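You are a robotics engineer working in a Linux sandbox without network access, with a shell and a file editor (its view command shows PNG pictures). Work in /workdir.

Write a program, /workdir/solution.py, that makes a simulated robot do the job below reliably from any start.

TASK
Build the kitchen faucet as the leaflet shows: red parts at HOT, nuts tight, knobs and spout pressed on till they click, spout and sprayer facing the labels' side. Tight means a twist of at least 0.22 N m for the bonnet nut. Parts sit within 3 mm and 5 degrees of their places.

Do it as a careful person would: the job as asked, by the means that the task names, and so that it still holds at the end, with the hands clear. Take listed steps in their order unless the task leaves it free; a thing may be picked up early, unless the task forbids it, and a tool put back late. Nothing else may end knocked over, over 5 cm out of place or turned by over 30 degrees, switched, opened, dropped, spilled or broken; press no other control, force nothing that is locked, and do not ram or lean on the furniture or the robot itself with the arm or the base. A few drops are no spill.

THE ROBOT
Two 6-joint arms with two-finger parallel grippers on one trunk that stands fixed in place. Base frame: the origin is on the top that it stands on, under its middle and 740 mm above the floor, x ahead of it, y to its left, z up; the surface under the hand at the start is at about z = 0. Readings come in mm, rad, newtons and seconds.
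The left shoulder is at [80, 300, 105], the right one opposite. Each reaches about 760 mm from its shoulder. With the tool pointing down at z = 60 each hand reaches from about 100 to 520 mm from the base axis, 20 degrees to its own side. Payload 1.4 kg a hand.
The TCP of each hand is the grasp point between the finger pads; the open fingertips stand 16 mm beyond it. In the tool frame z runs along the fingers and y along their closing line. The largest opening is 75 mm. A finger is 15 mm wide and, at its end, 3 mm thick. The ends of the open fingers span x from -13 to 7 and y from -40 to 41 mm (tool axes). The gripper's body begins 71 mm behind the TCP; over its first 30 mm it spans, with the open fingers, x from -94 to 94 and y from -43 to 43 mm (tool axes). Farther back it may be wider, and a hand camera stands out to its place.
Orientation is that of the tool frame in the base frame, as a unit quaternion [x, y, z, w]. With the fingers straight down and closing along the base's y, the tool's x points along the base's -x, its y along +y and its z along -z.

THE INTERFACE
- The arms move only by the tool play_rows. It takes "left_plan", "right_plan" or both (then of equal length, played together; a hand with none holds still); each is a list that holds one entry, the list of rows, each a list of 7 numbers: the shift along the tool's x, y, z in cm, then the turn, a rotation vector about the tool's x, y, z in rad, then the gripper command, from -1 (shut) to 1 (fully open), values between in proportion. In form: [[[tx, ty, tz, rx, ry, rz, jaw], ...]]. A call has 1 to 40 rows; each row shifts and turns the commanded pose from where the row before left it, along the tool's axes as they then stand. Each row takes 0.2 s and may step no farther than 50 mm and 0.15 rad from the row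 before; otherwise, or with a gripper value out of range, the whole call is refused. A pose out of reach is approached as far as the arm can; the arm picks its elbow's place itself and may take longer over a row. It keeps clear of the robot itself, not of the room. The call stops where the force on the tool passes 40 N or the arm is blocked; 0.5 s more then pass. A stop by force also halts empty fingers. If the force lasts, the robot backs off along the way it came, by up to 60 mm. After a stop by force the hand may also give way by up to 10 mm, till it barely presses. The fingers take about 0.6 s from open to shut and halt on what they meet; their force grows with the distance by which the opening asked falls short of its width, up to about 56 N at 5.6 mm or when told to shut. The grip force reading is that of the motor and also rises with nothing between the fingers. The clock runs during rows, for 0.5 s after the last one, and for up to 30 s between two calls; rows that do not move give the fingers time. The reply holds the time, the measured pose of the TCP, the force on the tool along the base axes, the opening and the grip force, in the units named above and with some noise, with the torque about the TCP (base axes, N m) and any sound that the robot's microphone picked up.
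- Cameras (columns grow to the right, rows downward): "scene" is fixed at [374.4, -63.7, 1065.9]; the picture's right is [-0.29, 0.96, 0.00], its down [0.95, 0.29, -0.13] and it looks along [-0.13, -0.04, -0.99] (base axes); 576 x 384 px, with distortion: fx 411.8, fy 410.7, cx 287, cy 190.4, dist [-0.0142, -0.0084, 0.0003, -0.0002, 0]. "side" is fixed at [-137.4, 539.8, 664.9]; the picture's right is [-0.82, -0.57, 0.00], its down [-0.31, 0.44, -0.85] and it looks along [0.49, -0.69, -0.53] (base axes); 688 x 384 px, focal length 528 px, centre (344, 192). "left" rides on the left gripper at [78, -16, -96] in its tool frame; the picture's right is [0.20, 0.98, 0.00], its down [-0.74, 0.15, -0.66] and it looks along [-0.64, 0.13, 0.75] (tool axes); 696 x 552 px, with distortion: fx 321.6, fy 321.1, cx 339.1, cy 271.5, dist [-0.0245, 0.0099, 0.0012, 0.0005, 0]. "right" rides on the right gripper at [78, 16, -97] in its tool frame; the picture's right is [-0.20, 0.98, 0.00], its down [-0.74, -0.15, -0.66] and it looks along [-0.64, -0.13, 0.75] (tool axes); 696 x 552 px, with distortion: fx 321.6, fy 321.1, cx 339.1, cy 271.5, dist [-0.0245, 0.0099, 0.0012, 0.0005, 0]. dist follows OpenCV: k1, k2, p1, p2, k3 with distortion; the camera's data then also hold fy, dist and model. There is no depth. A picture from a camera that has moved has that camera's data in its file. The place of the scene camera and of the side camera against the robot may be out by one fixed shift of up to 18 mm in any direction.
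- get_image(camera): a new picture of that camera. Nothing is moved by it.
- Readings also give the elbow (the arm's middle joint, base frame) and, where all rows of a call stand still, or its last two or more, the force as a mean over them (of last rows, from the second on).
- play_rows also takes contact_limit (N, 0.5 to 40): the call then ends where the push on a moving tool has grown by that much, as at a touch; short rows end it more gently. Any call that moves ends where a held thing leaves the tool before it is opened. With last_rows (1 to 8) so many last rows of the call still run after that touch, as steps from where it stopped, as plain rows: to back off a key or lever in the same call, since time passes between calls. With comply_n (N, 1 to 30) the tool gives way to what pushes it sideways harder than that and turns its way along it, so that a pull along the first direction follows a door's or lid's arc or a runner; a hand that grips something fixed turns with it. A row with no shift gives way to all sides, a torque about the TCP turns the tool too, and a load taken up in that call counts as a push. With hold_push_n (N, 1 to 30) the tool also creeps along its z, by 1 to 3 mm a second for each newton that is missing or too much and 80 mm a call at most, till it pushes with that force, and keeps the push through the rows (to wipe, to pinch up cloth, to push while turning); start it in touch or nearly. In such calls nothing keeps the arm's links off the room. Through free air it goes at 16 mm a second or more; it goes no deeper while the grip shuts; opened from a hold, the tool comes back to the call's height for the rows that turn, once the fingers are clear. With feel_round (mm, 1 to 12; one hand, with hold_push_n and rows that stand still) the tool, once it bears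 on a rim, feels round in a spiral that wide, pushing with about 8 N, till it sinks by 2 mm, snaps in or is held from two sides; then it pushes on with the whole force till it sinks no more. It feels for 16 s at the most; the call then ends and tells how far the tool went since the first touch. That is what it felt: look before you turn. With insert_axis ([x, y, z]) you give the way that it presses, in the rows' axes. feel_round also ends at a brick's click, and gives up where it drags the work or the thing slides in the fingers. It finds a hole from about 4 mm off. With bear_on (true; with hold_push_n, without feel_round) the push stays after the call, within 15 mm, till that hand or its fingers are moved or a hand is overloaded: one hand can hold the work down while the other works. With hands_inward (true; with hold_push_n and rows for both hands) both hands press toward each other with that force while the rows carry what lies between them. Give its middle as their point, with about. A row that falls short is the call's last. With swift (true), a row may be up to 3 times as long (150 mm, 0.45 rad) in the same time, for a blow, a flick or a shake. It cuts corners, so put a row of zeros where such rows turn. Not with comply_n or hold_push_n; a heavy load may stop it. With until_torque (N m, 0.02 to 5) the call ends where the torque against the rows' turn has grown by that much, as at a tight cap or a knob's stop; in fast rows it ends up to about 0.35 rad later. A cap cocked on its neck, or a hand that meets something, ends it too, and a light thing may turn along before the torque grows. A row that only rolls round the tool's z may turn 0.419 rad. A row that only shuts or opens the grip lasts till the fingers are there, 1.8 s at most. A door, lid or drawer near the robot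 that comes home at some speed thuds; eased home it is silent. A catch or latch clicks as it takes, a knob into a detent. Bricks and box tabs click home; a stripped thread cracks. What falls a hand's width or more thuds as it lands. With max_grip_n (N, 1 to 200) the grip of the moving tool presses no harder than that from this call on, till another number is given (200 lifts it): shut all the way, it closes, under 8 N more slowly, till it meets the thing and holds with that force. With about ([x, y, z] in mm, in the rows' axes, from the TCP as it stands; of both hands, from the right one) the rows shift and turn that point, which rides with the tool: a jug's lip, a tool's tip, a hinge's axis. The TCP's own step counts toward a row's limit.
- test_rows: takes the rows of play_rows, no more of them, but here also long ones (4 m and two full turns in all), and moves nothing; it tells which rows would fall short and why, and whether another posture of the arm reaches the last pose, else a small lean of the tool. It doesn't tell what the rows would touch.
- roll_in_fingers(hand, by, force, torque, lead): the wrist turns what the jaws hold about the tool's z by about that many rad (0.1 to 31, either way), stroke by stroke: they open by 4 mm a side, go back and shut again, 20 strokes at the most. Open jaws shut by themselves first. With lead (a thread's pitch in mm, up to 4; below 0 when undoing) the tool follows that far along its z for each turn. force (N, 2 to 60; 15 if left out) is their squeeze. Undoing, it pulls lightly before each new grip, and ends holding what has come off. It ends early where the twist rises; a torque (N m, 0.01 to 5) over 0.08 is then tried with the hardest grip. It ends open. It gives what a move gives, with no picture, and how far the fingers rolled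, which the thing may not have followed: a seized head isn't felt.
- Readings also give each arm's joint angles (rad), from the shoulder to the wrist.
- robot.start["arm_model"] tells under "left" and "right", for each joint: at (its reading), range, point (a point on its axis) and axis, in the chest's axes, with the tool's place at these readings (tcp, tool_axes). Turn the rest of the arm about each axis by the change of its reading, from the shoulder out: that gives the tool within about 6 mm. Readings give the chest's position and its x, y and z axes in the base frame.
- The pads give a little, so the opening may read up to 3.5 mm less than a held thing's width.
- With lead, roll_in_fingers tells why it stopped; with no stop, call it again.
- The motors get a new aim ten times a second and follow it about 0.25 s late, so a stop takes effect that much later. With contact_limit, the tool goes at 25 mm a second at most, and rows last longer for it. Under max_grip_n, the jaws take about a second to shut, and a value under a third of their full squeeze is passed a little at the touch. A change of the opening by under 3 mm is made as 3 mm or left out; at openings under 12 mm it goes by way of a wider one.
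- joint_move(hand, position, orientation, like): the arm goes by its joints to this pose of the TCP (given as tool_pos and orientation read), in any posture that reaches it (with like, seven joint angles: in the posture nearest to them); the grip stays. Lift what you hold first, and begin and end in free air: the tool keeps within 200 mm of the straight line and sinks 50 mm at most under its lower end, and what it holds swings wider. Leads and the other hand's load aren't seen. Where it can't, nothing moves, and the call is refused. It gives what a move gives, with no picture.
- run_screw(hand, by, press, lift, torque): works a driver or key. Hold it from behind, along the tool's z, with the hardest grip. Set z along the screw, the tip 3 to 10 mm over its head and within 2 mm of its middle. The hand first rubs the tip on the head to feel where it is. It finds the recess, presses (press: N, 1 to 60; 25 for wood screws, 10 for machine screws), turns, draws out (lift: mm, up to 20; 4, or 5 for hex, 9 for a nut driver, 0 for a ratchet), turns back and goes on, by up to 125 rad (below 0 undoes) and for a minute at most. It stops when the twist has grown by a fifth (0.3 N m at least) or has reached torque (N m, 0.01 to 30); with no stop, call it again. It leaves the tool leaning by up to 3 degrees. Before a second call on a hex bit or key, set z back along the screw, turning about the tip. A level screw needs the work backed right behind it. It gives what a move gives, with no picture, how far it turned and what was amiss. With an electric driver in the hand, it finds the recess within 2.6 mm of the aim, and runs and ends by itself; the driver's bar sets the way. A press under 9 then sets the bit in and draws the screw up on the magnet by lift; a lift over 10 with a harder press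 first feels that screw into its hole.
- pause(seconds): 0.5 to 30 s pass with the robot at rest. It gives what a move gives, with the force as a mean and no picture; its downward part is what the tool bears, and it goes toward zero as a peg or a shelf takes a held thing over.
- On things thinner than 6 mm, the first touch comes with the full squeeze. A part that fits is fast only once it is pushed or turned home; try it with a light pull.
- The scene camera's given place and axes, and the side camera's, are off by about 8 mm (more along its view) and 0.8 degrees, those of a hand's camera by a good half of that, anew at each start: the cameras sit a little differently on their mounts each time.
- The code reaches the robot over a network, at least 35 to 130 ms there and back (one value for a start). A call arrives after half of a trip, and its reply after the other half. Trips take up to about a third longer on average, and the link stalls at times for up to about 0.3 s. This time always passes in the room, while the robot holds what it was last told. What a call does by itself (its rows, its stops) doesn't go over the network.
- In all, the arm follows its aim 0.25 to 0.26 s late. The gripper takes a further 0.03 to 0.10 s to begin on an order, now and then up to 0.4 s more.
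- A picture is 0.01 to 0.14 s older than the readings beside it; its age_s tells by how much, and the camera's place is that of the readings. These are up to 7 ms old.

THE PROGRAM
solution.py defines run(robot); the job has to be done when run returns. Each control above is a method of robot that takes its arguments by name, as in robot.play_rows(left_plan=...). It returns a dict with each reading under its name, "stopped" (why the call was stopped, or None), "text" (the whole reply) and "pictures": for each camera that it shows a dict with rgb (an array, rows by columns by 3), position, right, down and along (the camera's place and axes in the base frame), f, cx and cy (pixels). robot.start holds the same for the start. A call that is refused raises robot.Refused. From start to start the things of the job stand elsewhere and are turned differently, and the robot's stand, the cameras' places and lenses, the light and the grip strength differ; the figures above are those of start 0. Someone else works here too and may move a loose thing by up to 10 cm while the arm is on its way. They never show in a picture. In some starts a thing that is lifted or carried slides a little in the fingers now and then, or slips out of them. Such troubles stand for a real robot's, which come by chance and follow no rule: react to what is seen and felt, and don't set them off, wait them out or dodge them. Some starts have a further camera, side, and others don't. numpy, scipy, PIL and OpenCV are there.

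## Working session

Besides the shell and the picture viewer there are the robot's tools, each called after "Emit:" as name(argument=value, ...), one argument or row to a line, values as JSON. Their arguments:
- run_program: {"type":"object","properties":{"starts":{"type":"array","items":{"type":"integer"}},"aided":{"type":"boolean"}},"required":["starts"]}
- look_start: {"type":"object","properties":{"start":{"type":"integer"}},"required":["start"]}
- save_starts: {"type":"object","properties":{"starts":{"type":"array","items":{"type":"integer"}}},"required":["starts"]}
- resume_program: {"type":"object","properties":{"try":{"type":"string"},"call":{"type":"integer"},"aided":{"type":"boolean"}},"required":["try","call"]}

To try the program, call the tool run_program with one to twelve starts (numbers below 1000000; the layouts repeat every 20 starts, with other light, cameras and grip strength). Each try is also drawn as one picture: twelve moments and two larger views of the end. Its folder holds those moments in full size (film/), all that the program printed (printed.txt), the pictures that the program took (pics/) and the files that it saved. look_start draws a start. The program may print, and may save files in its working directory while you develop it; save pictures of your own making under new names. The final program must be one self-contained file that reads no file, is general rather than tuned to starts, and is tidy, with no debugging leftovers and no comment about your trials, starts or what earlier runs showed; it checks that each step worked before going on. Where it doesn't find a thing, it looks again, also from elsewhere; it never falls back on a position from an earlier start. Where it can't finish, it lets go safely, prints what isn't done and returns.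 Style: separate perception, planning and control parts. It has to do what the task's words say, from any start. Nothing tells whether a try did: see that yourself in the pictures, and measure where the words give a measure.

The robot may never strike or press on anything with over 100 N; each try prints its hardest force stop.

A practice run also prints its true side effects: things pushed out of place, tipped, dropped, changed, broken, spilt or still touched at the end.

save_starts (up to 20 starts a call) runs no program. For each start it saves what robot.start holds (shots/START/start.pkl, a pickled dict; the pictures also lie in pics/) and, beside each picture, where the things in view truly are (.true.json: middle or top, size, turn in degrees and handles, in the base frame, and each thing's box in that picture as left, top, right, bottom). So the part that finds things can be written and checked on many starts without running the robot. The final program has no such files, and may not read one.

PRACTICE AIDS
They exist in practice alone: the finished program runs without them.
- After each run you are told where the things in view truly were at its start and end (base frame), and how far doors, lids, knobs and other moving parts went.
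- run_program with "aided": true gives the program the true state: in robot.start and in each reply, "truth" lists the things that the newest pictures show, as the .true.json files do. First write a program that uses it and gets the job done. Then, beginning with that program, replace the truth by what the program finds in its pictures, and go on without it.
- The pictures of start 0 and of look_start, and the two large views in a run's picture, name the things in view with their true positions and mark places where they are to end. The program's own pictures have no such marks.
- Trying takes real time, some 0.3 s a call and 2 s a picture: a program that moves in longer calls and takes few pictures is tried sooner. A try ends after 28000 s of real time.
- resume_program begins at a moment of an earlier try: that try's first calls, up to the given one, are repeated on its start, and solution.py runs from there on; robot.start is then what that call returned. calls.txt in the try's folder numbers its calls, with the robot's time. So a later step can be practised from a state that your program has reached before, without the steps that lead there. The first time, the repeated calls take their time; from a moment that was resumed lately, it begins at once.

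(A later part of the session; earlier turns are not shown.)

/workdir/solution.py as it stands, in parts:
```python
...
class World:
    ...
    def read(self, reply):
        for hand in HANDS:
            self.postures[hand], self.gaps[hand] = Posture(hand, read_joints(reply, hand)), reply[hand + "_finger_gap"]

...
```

Emit:
run_program(
  starts=[3023,3025,3027,3030,3031,3038],
)

```text
start 3023: the program ran to its end; ended at 1345 s after 672 calls; force stops 0; side effects: none; picture: runs/068_start3023/film.png
truly, at the start (base frame, mm): deck plate middle [183.0, -95.0, 13.0], turned -136.0 degrees; red cartridge middle [355.0, 224.0, 27.0], turned 99.0 degrees; blue cartridge middle [210.0, 213.0, 27.0], turned -21.0 degrees; spout ring middle [195.0, -291.0, 8.0], turned 132.0 degrees; side sprayer middle [289.0, -357.0, 60.0], turned 148.0 degrees; bonnet nut middle [274.0, 262.0, 6.0], turned 23.0 degrees; red knob middle [316.0, 120.0, 19.0], turned 88.0 degrees; bonnet nut middle [191.0, 156.0, 6.0], turned -161.0 degrees; blue knob middle [440.0, 251.0, 19.0], turned 20.0 degrees; spout middle [387.0, -250.0, 100.0], turned -178.0 degrees; parts holder middle [334.0, -313.0, 15.0], turned -88.0 degrees; panel cover middle [295.0, 395.0, 30.0], turned -180.0 degrees; cover rest middle [295.0, 395.0, 9.0], turned -90.0 degrees; faucet leaflet middle [564.0, -47.0, 133.0], turned -90.0 degrees; panel leaflet middle [564.0, 670.0, 133.0], turned -90.0 degrees
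truly, at the end (base frame, mm): deck plate middle [325.0, -44.0, 58.0], turned -90.0 degrees; red cartridge middle [325.0, 56.0, 80.0], turned 87.0 degrees; blue cartridge middle [325.0, -146.0, 80.0], turned -92.0 degrees; spout ring middle [325.0, -45.0, 78.0], turned 57.0 degrees; side sprayer middle [320.0, -217.0, 89.0], turned -90.0 degrees; bonnet nut middle [325.0, 57.0, 77.0], turned 5.0 degrees; red knob middle [325.0, 56.0, 107.0], turned 173.0 degrees; bonnet nut middle [325.0, -147.0, 77.0], turned 120.0 degrees; blue knob middle [325.0, -146.0, 107.0], turned -40.0 degrees; spout middle [266.0, -44.0, 149.0], turned -91.0 degrees; panel cover middle [295.0, 395.0, 30.0], turned -180.0 degrees; cover rest middle [295.0, 395.0, 9.0], turned -90.0 degrees
deck plate: the deck plate is stuck, or slid in the fingers
spout: the spout is not where it was
The faucet is built.

start 3025: the program ran to its end; ended at 1077 s after 553 calls; force stops 0; side effects: none; picture: runs/068_start3025/film.png
truly, at the start (base frame, mm): deck plate middle [257.0, -130.0, 13.0], turned 96.0 degrees; red cartridge middle [160.0, -85.0, 27.0], turned -21.0 degrees; blue cartridge middle [165.0, 91.0, 27.0], turned 167.0 degrees; spout ring middle [171.0, -237.0, 8.0], turned -164.0 degrees; side sprayer middle [247.0, -362.0, 60.0], turned -85.0 degrees; bonnet nut middle [239.0, 185.0, 6.0], turned -120.0 degrees; red knob middle [356.0, 99.0, 19.0], turned 84.0 degrees; bonnet nut middle [84.0, 109.0, 6.0], turned 65.0 degrees; blue knob middle [278.0, 96.0, 19.0], turned 105.0 degrees; spout middle [451.0, -342.0, 100.0], turned 177.0 degrees; panel cover middle [345.0, 345.0, 30.0], turned -180.0 degrees; cover rest middle [345.0, 345.0, 9.0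], turned -90.0 degrees; parts holder middle [392.0, -400.0, 15.0], turned -93.0 degrees; faucet leaflet middle [594.0, -23.0, 133.0], turned -86.0 degrees; panel leaflet middle [614.0, 620.0, 133.0], turned -90.0 degrees
truly, at the end (base frame, mm): deck plate middle [375.0, -94.0, 58.0], turned 90.0 degrees; red cartridge middle [375.0, 7.0, 80.0], turned -93.0 degrees; blue cartridge middle [375.0, -197.0, 80.0], turned 87.0 degrees; spout ring middle [374.0, -95.0, 78.0], turned -60.0 degrees; side sprayer middle [370.0, -267.0, 89.0], turned -90.0 degrees; bonnet nut middle [375.0, 7.0, 77.0], turned 179.0 degrees; red knob middle [375.0, 7.0, 107.0], turned 128.0 degrees; bonnet nut middle [375.0, -197.0, 77.0], turned 3.0 degrees; blue knob middle [375.0, -197.0, 107.0], turned 16.0 degrees; spout middle [316.0, -96.0, 149.0], turned -89.0 degrees
The faucet is built.

start 3027: the program ran to its end; ended at 1032 s after 560 calls; force stops 0; side effects: none; picture: runs/068_start3027/film.png
truly, at the start (base frame, mm): deck plate middle [230.0, -209.0, 13.0], turned 64.0 degrees; red cartridge middle [431.0, -298.0, 27.0], turned 175.0 degrees; blue cartridge middle [162.0, 53.0, 27.0], turned -27.0 degrees; spout ring middle [73.0, -462.0, 8.0], turned -96.0 degrees; side sprayer middle [424.0, -627.0, 60.0], turned -159.0 degrees; bonnet nut middle [109.0, -97.0, 6.0], turned 112.0 degrees; red knob middle [355.0, -42.0, 19.0], turned -84.0 degrees; bonnet nut middle [266.0, -2.0, 6.0], turned 82.0 degrees; blue knob middle [491.0, -58.0, 19.0], turned 115.0 degrees; spout middle [374.0, -484.0, 101.0], turned 173.0 degrees; panel cover middle [345.0, 145.0, 30.0], turned -180.0 degrees; cover rest middle [345.0, 145.0, 9.0],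 turned -90.0 degrees; faucet leaflet middle [614.0, -325.0, 133.0], turned -90.0 degrees; panel leaflet middle [614.0, 420.0, 133.0], turned -90.0 degrees; parts holder middle [312.0, -537.0, 15.0], turned -97.0 degrees
truly, at the end (base frame, mm): deck plate middle [376.0, -295.0, 58.0], turned -90.0 degrees; red cartridge middle [375.0, -193.0, 80.0], turned 87.0 degrees; blue cartridge middle [375.0, -396.0, 80.0], turned -92.0 degrees; spout ring middle [375.0, -295.0, 78.0], turned -141.0 degrees; side sprayer middle [370.0, -467.0, 89.0], turned -90.0 degrees; bonnet nut middle [375.0, -397.0, 77.0], turned -13.0 degrees; red knob middle [375.0, -193.0, 107.0], turned -160.0 degrees; bonnet nut middle [375.0, -193.0, 77.0], turned 156.0 degrees; blue knob middle [375.0, -396.0, 107.0], turned 16.0 degrees; spout middle [316.0, -295.0, 149.0], turned -90.0 degrees; parts holder middle [313.0, -536.0, 15.0], turned -100.0 degrees
The faucet is built.

start 3030: the program ran to its end; ended at 1202 s after 581 calls; force stops 0; side effects: none; picture: runs/068_start3030/film.png
truly, at the start (base frame, mm): deck plate middle [218.0, -97.0, 13.0], turned -101.0 degrees; red cartridge middle [295.0, 71.0, 27.0], turned -148.0 degrees; blue cartridge middle [383.0, -111.0, 27.0], turned 167.0 degrees; spout ring middle [129.0, -224.0, 8.0], turned 180.0 degrees; side sprayer middle [192.0, -409.0, 60.0], turned 81.0 degrees; bonnet nut middle [121.0, 15.0, 6.0], turned 89.0 degrees; red knob middle [390.0, 66.0, 19.0], turned -164.0 degrees; bonnet nut middle [26.0, 105.0, 6.0], turned -134.0 degrees; blue knob middle [277.0, 158.0, 19.0], turned 77.0 degrees; spout middle [365.0, -388.0, 101.0], turned 157.0 degrees; panel cover middle [295.0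, 295.0, 30.0], turned -180.0 degrees; cover rest middle [295.0, 295.0, 9.0], turned -90.0 degrees; faucet leaflet middle [558.0, -119.0, 133.0], turned -87.0 degrees; parts holder middle [290.0, -422.0, 15.0], turned -113.0 degrees; panel leaflet middle [564.0, 570.0, 133.0], turned -90.0 degrees
truly, at the end (base frame, mm): deck plate middle [326.0, -144.0, 58.0], turned -90.0 degrees; red cartridge middle [325.0, -44.0, 80.0], turned 87.0 degrees; blue cartridge middle [325.0, -246.0, 80.0], turned 88.0 degrees; spout ring middle [325.0, -145.0, 78.0], turned -30.0 degrees; side sprayer middle [319.0, -317.0, 89.0], turned -90.0 degrees; bonnet nut middle [325.0, -247.0, 77.0], turned 70.0 degrees; red knob middle [325.0, -44.0, 107.0], turned -89.0 degrees; bonnet nut middle [325.0, -43.0, 77.0], turned 147.0 degrees; blue knob middle [325.0, -246.0, 107.0], turned -11.0 degrees; spout middle [266.0, -144.0, 149.0], turned -91.0 degrees; parts holder middle [290.0, -422.0, 15.0], turned -114.0 degrees
red knob: the red knob is not where it was
The faucet is built.

start 3031: the program ran to its end; ended at 1376 s after 704 calls; force stops 0; side effects: none; picture: runs/068_start3031/film.png
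truly, at the start (base frame, mm): deck plate middle [254.0, -13.0, 13.0], turned -66.0 degrees; red cartridge middle [361.0, 159.0, 27.0], turned -18.0 degrees; blue cartridge middle [493.0, 222.0, 27.0], turned -111.0 degrees; spout ring middle [260.0, -185.0, 8.0], turned -101.0 degrees; side sprayer middle [378.0, -395.0, 60.0], turned 140.0 degrees; bonnet nut middle [101.0, 79.0, 6.0], turned -12.0 degrees; red knob middle [441.0, -24.0, 19.0], turned 25.0 degrees; bonnet nut middle [224.0, 228.0, 6.0], turned -171.0 degrees; blue knob middle [451.0, 141.0, 19.0], turned 6.0 degrees; spout middle [347.0, -256.0, 101.0], turned 166.0 degrees; panel cover middle [345.0, 395.0, 30.0], turned -180.0 degrees; cover rest middle [345.0, 395.0, 9.0], turned -90.0 degrees; parts holder middle [279.0, -302.0, 15.0], turned -104.0 degrees; faucet leaflet middle [604.0, -114.0, 133.0], turned -88.0 degrees; panel leaflet middle [614.0, 670.0, 133.0], turned -90.0 degrees
truly, at the end (base frame, mm): deck plate middle [375.0, -46.0, 58.0], turned -89.0 degrees; red cartridge middle [375.0, 57.0, 80.0], turned 87.0 degrees; blue cartridge middle [375.0, -147.0, 80.0], turned -93.0 degrees; spout ring middle [375.0, -44.0, 78.0], turned -40.0 degrees; side sprayer middle [369.0, -217.0, 89.0], turned -90.0 degrees; bonnet nut middle [375.0, -147.0, 77.0], turned -110.0 degrees; red knob middle [375.0, 57.0, 107.0], turned 11.0 degrees; bonnet nut middle [375.0, 57.0, 77.0], turned 107.0 degrees; blue knob middle [375.0, -147.0, 107.0], turned 22.0 degrees; spout middle [316.0, -47.0, 149.0], turned -88.0 degrees; panel cover middle [345.0, 395.0, 30.0], turned -180.0 degrees; cover rest middle [345.0, 395.0, 9.0], turned -90.0 degrees
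bonnet nut: stopped in row 33 (left hand): the held thing left the tool; the commanded pose is now the measured one
The faucet is built.

start 3038: the program ran to its end; ended at 1155 s after 590 calls; force stops 0; side effects: none; picture: runs/068_start3038/film.png
truly, at the start (base frame, mm): deck plate middle [243.0, -18.0, 13.0], turned -93.0 degrees; red cartridge middle [135.0, -16.0, 27.0], turned 85.0 degrees; blue cartridge middle [464.0, 169.0, 27.0], turned 87.0 degrees; spout ring middle [223.0, -268.0, 8.0], turned -79.0 degrees; side sprayer middle [305.0, -335.0, 60.0], turned 50.0 degrees; bonnet nut middle [164.0, 101.0, 6.0], turned -128.0 degrees; red knob middle [397.0, 141.0, 19.0], turned 57.0 degrees; bonnet nut middle [214.0, 184.0, 6.0], turned -17.0 degrees; blue knob middle [408.0, 258.0, 19.0], turned 153.0 degrees; spout middle [468.0, -297.0, 101.0], turned 168.0 degrees; panel cover middle [345.0, 395.0, 30.0], turned -180.0 degrees; cover rest middle [345.0, 395.0, 9.0], turned -90.0 degrees; parts holder middle [402.0, -345.0, 15.0], turned -102.0 degrees; faucet leaflet middle [614.0, -75.0, 133.0], turned -90.0 degrees; panel leaflet middle [614.0, 670.0, 133.0], turned -90.0 degrees
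truly, at the end (base frame, mm): deck plate middle [376.0, -44.0, 58.0], turned -90.0 degrees; red cartridge middle [375.0, 56.0, 80.0], turned -93.0 degrees; blue cartridge middle [375.0, -147.0, 80.0], turned 87.0 degrees; spout ring middle [375.0, -45.0, 78.0], turned -124.0 degrees; side sprayer middle [370.0, -217.0, 89.0], turned -92.0 degrees; bonnet nut middle [375.0, -147.0, 77.0], turned 152.0 degrees; red knob middle [375.0, 56.0, 107.0], turned 117.0 degrees; bonnet nut middle [375.0, 57.0, 77.0], turned -101.0 degrees; blue knob middle [375.0, -147.0, 107.0], turned 45.0 degrees; spout middle [316.0, -46.0, 149.0], turned -89.0 degrees; panel cover middle [345.0, 395.0, 30.0], turned -180.0 degrees; cover rest middle [345.0, 395.0, 9.0], turned -90.0 degrees
The faucet is built.
```

```bash
cd /workdir; head -c 1500 runs/068_start3030/calls.txt; echo; ls runs/068_start3030/pics | wc -l; ls runs/068_start3030/pics | head -5; ls runs/068_start3030/film; cmp solution.py runs/068_start3030/solution.py
```

```text
1 3.1 s joint_move
2 5.8 s play_rows
3 10.4 s play_rows
4 10.5 s get_image
5 17.1 s play_rows
6 17.1 s get_image
7 18.9 s play_rows
8 19.0 s get_image
9 20.8 s play_rows
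10 20.8 s get_image
11 22.6 s play_rows
12 22.7 s get_image
13 24.7 s play_rows
14 24.7 s get_image
15 26.0 s joint_move
16 28.9 s play_rows
17 33.0 s play_rows
18 33.1 s get_image
19 35.2 s play_rows
20 35.2 s get_image
21 37.2 s play_rows
22 37.3 s get_image
23 45.9 s play_rows
24 46.9 s play_rows
25 46.9 s get_image
26 48.7 s play_rows
27 48.8 s get_image
28 50.5 s play_rows
29 50.6 s get_image
30 52.4 s play_rows
31 52.4 s get_image
32 54.0 s play_rows
33 54.1 s get_image
34 84.9 s joint_move
35 93.5 s play_rows
36 93.5 s get_image
37 95.7 s play_rows
38 96.7 s play_rows
39 96.8 s get_image
40 98.8 s play_rows
41 100.5 s play_rows
42 101.8 s play_rows
43 102.6 s play_rows
44 104.0 s play_rows
45 104.0 s get_image
46 107.8 s play_rows
47 107.8 s get_image
48 109.7 s play_rows
49 110.7 s play_rows
50 112.7 s play_rows
51 112.9 s get_image
52 114.0 s get_image
53 116.5 s play_rows
54 116.5 s get_image
55 118.3 s play_rows
56 119.1 s play_rows
57 120.1 s play_rows
58 120.2 s get_image
59 122.2 s play_rows
60 126.0 s play_rows
61 126.1 s get_image
62 128.4 s play_rows
63 129.4 s play_rows
64 129.4 s get_image
65 131.7 s play_rows
66 132.7 s play_rows
67 134.1 s play_rows
68 134.2 s get_image
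69 140.6 s play_rows
70 140.7 s get_image
71 143.2 s play_rows
72 144.0 s play_rows
73 146.0 s play_rows
74 146.1 s get_
290
000_left.json
000_left.png
000_right.json
000_right.png
000_scene.json
00_0s.png
01_46s.png
02_99s.png
03_149s.png
04_213s.png
05_266s.png
06_374s.png
07_468s.png
08_684s.png
09_952s.png
10_1057s.png
11_1202s.png
```

View /workdir/runs/068_start3030/film.png

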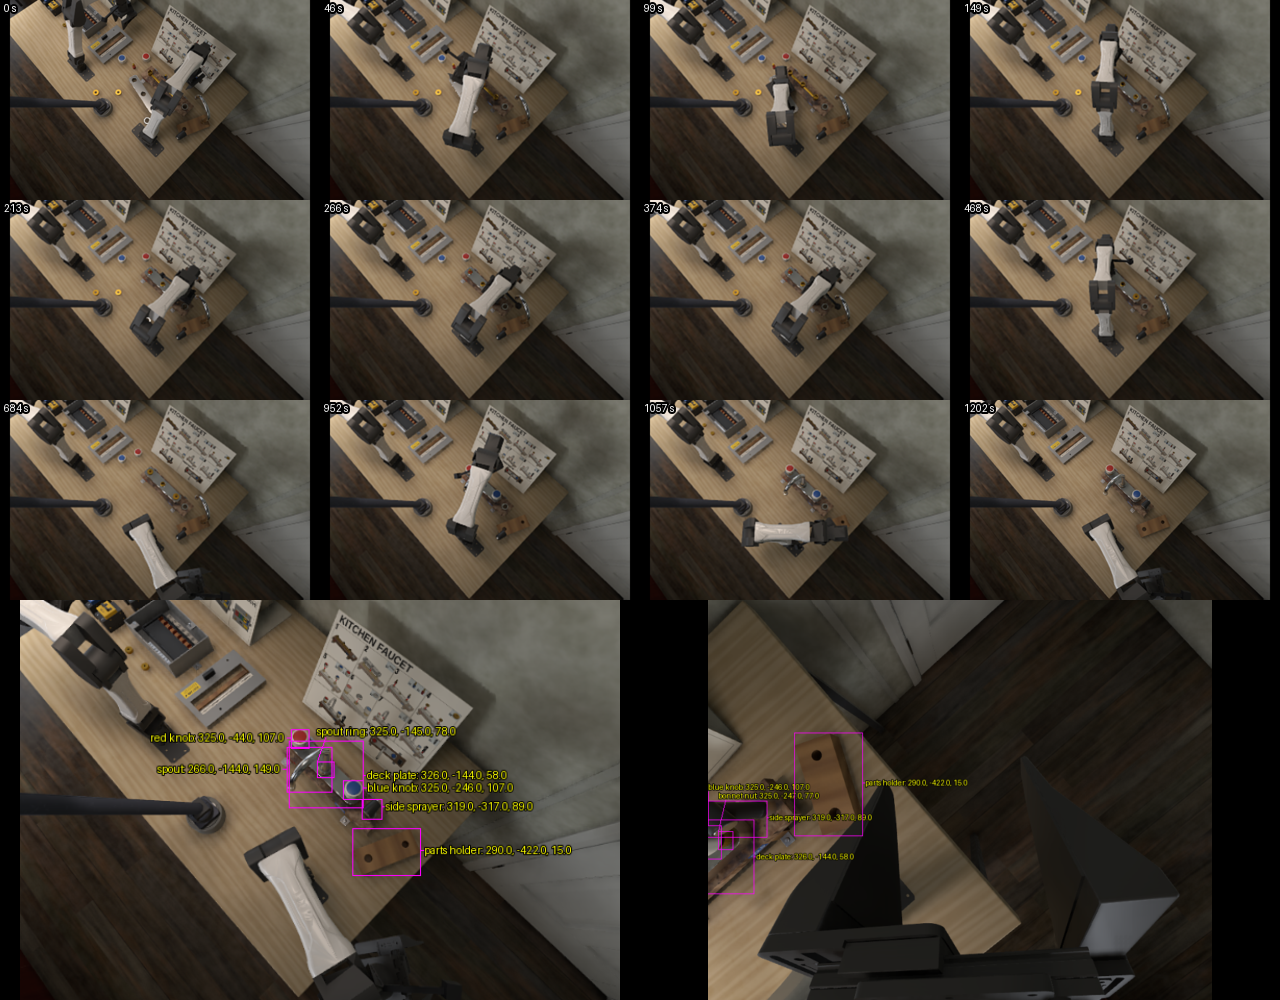

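View /workdir/runs/068_start3023/film.png

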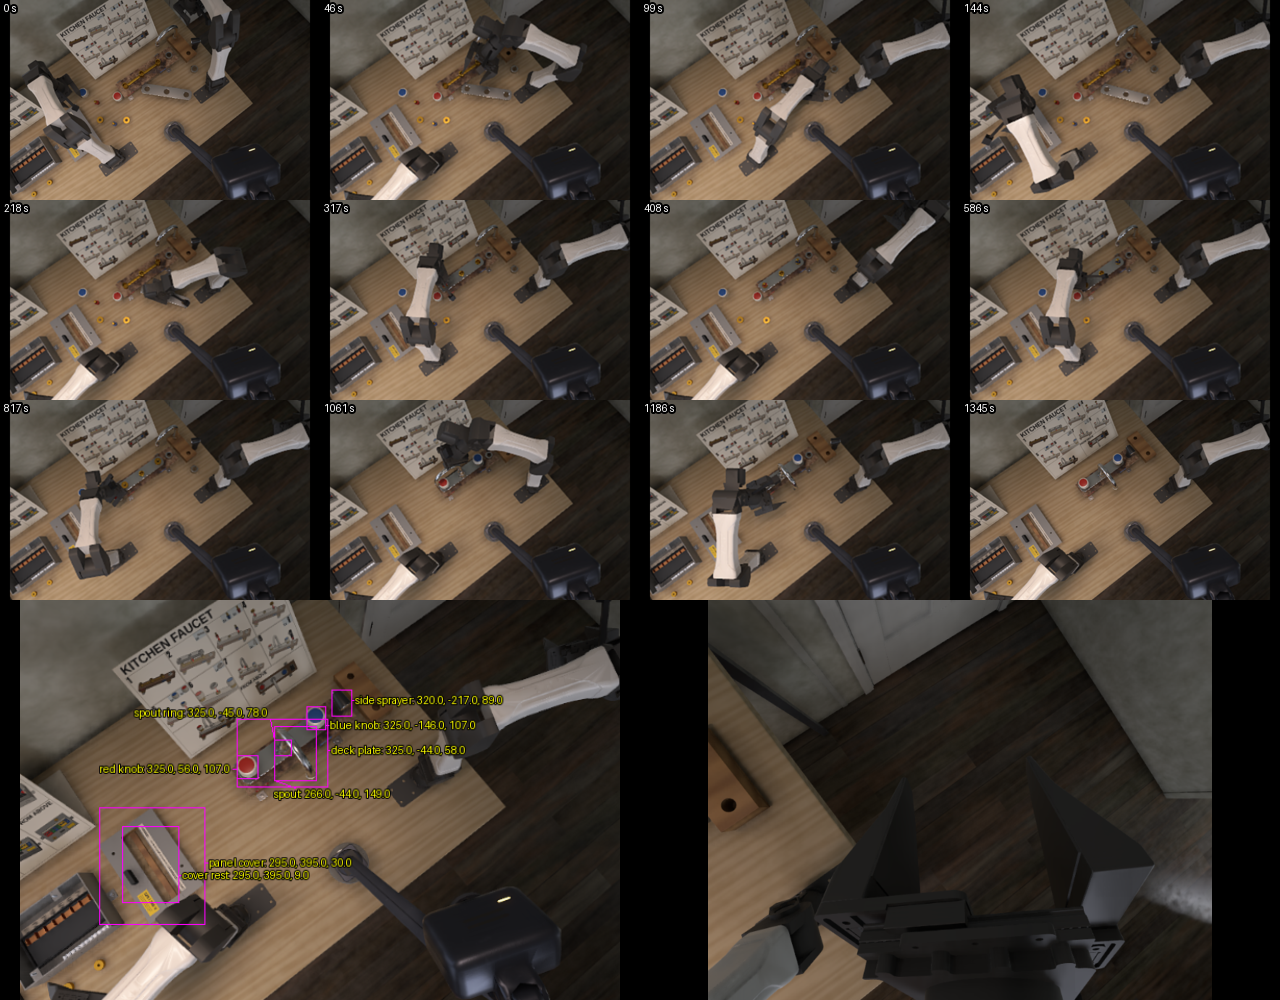

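```bash
cd /workdir && awk '$2>560 && $2<700 && $3=="get_image"{printf "%s:%s ", $1,$2}' runs/068_start3030/calls.txt; echo; awk '$3=="get_image"{n++; if($2>560 && $2<700) printf "%d ", n}' runs/068_start3030/calls.txt; echo; ls runs/068_start3030/pics | grep png | sed -n '60,90p' | tr '\n' ' '; echo; awk '$3=="get_image"{n++; if($2>1000 && $2<1260) printf "%d:%s:%s ", n,$1,$2}' runs/068_start3023/calls.txt; echo; ls runs/068_start3023/pics | grep png | sed -n '115,170p' | tr '\n' ' '
```

```text
244_right.png 248_right.png 251_right.png 255_right.png 259_right.png 264_right.png 310_right.png 317_left.png 324_left.png 326_left.png 328_left.png 331_left.png 333_left.png 335_left.png 339_right.png 341_right.png 343_right.png 345_right.png 347_right.png 349_right.png 351_right.png 354_right.png 357_left.png 363_right.png 370_left.png 374_left.png 380_left.png 382_left.png 386_left.png 390_left.png 392_left.png 

570_right.png 572_right.png 577_right.png 578_right.png 581_right.png 584_right.png 588_right.png 596_left.png 603_left.png 615_left.png 622_right.png 626_right.png 638_right.png 646_left.png 649_left.png 652_left.png 654_left.png 656_left.png 658_left.png 660_left.png 664_right.png 666_right.png 668_right.png 671_right.png 673_right.png 675_right.png 677_right.png 679_right.png 682_right.png 688_right.png 696_right.png 698_right.png 701_right.png 705_right.png 710_right.png 714_right.png 720_left.png 724_right.png 
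```

```bash
cd /workdir && cat mont.py | head -30; awk '$4=="get_image" && $2>560 && $2<720{printf "%s:%s ", $1,$2}' runs/068_start3030/calls.txt; echo; awk '$4=="get_image" && $2>1000 && $2<1260{printf "%s:%s ", $1,$2}' runs/068_start3023/calls.txt; echo; P=runs/068_start3023/pics; python3 mont.py tmp/a.png 4 0.5 $P/572_right.png $P/577_right.png $P/578_right.png $P/581_right.png $P/584_right.png $P/588_right.png $P/596_left.png $P/603_left.png $P/615_left.png $P/622_right.png $P/626_right.png $P/638_right.png $P/646_left.png $P/649_left.png $P/682_right.png $P/688_right.png; P=runs/068_start3030; python3 mont.py tmp/b.png 3 0.7 $P/film/06_374s.png $P/film/07_468s.png $P/film/08_684s.png;  python3 mont.py tmp/c.png 3 0.6 $P/pics/264_right.png $P/pics/310_right.png $P/pics/317_left.png
```

```text
import sys,cv2,numpy as np
# usage: mont.py out cols scale [rot] files...
out=sys.argv[1]; cols=int(sys.argv[2]); sc=float(sys.argv[3]); fs=sys.argv[4:]
rot=False
if fs[0]=='rot': rot=True; fs=fs[1:]
ims=[]
for f in fs:
    i=cv2.imread(f)
    if rot: i=i[::-1,::-1].copy()
    i=cv2.resize(i,None,fx=sc,fy=sc,interpolation=cv2.INTER_CUBIC if sc>1 else cv2.INTER_AREA)
    cv2.putText(i,f.split('/')[-1],(4,14),0,0.5,(0,255,255),1); ims.append(i)
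H=max(i.shape[0] for i in ims);W=max(i.shape[1] for i in ims)
ims=[cv2.copyMakeBorder(i,0,H-i.shape[0],0,W-i.shape[1],0) for i in ims]
while len(ims)%cols: ims.append(np.zeros_like(ims[0]))
cv2.imwrite(out,np.vstack([np.hstack(ims[k:k+cols]) for k in range(0,len(ims),cols)]))
278:574.2 285:583.3 287:588.5 289:590.4 291:592.2 293:594.1 295:596.5 299:606.1 301:608.1 303:610.3 305:616.0 307:617.8 309:619.6 311:621.5 313:623.8 316:655.8 321:695.6 
504:1002.0 508:1005.8 511:1012.9 515:1016.3 522:1032.9 524:1038.0 529:1044.7 530:1045.6 533:1049.1 536:1054.9 540:1058.5 547:1083.3 554:1093.1 566:1112.0 572:1133.3 576:1136.9 588:1151.5 596:1173.9 599:1179.5 601:1186.1 603:1188.0 605:1189.9 607:1191.8 609:1193.8 613:1204.7 615:1206.8 617:1208.9 620:1218.5 622:1220.5 624:1222.3 626:1224.2 628:1225.9 631:1238.5 637:1248.3 
```

View /workdir/tmp/a.png

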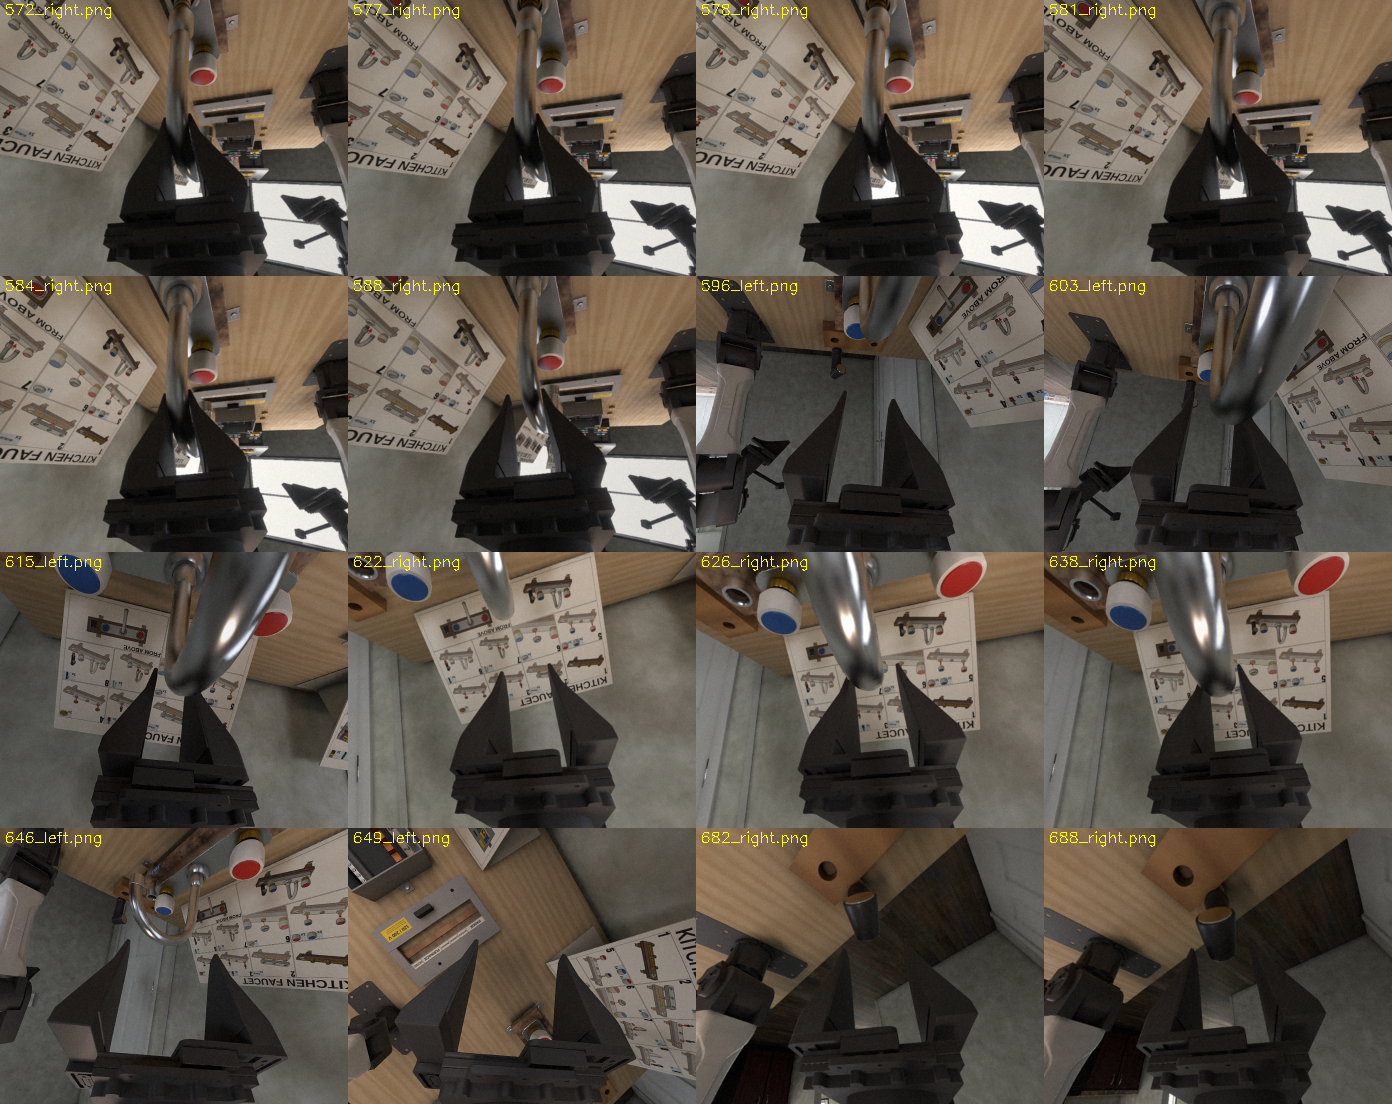

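View /workdir/tmp/b.png

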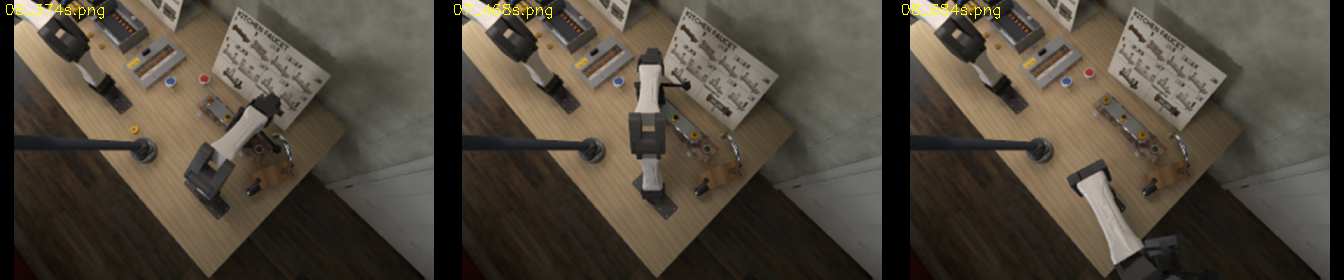

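View /workdir/tmp/c.png

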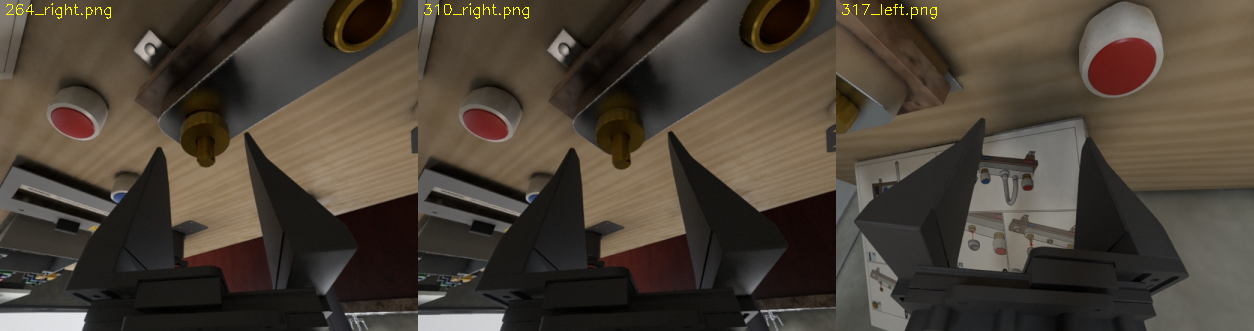

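```bash
cd /workdir && cmp solution.py tmp/final_060.py && echo same; grep -nE "\bopen\(|pickle|np\.load|imread|imwrite|truth|DEV|TODO|debug|sleep|start [0-9]|run [0-9]|trial" solution.py; grep -n "^import\|^from" solution.py; grep -n "print(" solution.py; grep -n "^# [A-Z]" solution.py; grep -n " # " solution.py | head -40; sed -n 1,16p solution.py; python3 -m pyflakes solution.py 2>&1 | head; python3 -c "import ast;ast.parse(open('solution.py').read());print('ok')"
```

```text
same
1372:        trials = [Trial(world, thing, frame, spread, parent, views) for frame in frames]
1373:        for keep in (len(trials), len(trials) // 4 + 5, 3, 2):
1374:            trials = trials[:keep]
1375:            for trial in trials:
1376:                trial.advance()
1377:            trials.sort(key=Trial.merit, reverse=True)
1378:        if trials and odds * trials[0].merit() > max(merit, least):
1379:            merit, best = odds * trials[0].merit(), trials[0]
6:import functools
7:from collections import defaultdict, namedtuple
9:import cv2
10:import numpy as np
11:from scipy import ndimage
12:from scipy.linalg import block_diag
13:from scipy.sparse.csgraph import dijkstra
14:from scipy.spatial import cKDTree
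15:from scipy.spatial.transform import Rotation
2721:                print(f"{part.name}: {trouble}")
2735:                print(f"parking: {trouble}")
2743:        print("Not done: " + ", ".join(part.name for part in dict.fromkeys(parts)) if parts else "The faucet is built.")
19:# Geometry
137:# Solids: each gives its distance from points, its skin, its convex pieces and the edges seen from an eye
338:# The kit. The body's frame lies on the table under the middle socket; +y is HOT, the labels face -x.
411:# The robot's arms and grippers
577:# Perception: pictures and the fitting of outlines
844:# Perception: where the hands, the cameras and the things truly are
1160:# Perception: finding things on the table
1520:# Planning: what the leaflet asks of each part, and how it can be held
1720:# Planning: free space, ways through it, and the choice of a hand and a grip
1992:# Control: one arm
2174:# Control: looking, taking and setting down
2539:# The job
"""Builds the kitchen faucet with a two-armed robot.

Sections: geometry, the models of the kit and the robot, perception, planning, control, the job.
Lengths are in mm and angles in rad; a pose is a 4 x 4 matrix.
"""
import functools
from collections import defaultdict, namedtuple

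import cv2
import numpy as np
from scipy import ndimage
from scipy.linalg import block_diag
from scipy.sparse.csgraph import dijkstra
from scipy.spatial import cKDTree
from scipy.spatial.transform import Rotation

python3.13: No module named pyflakes
ok
```

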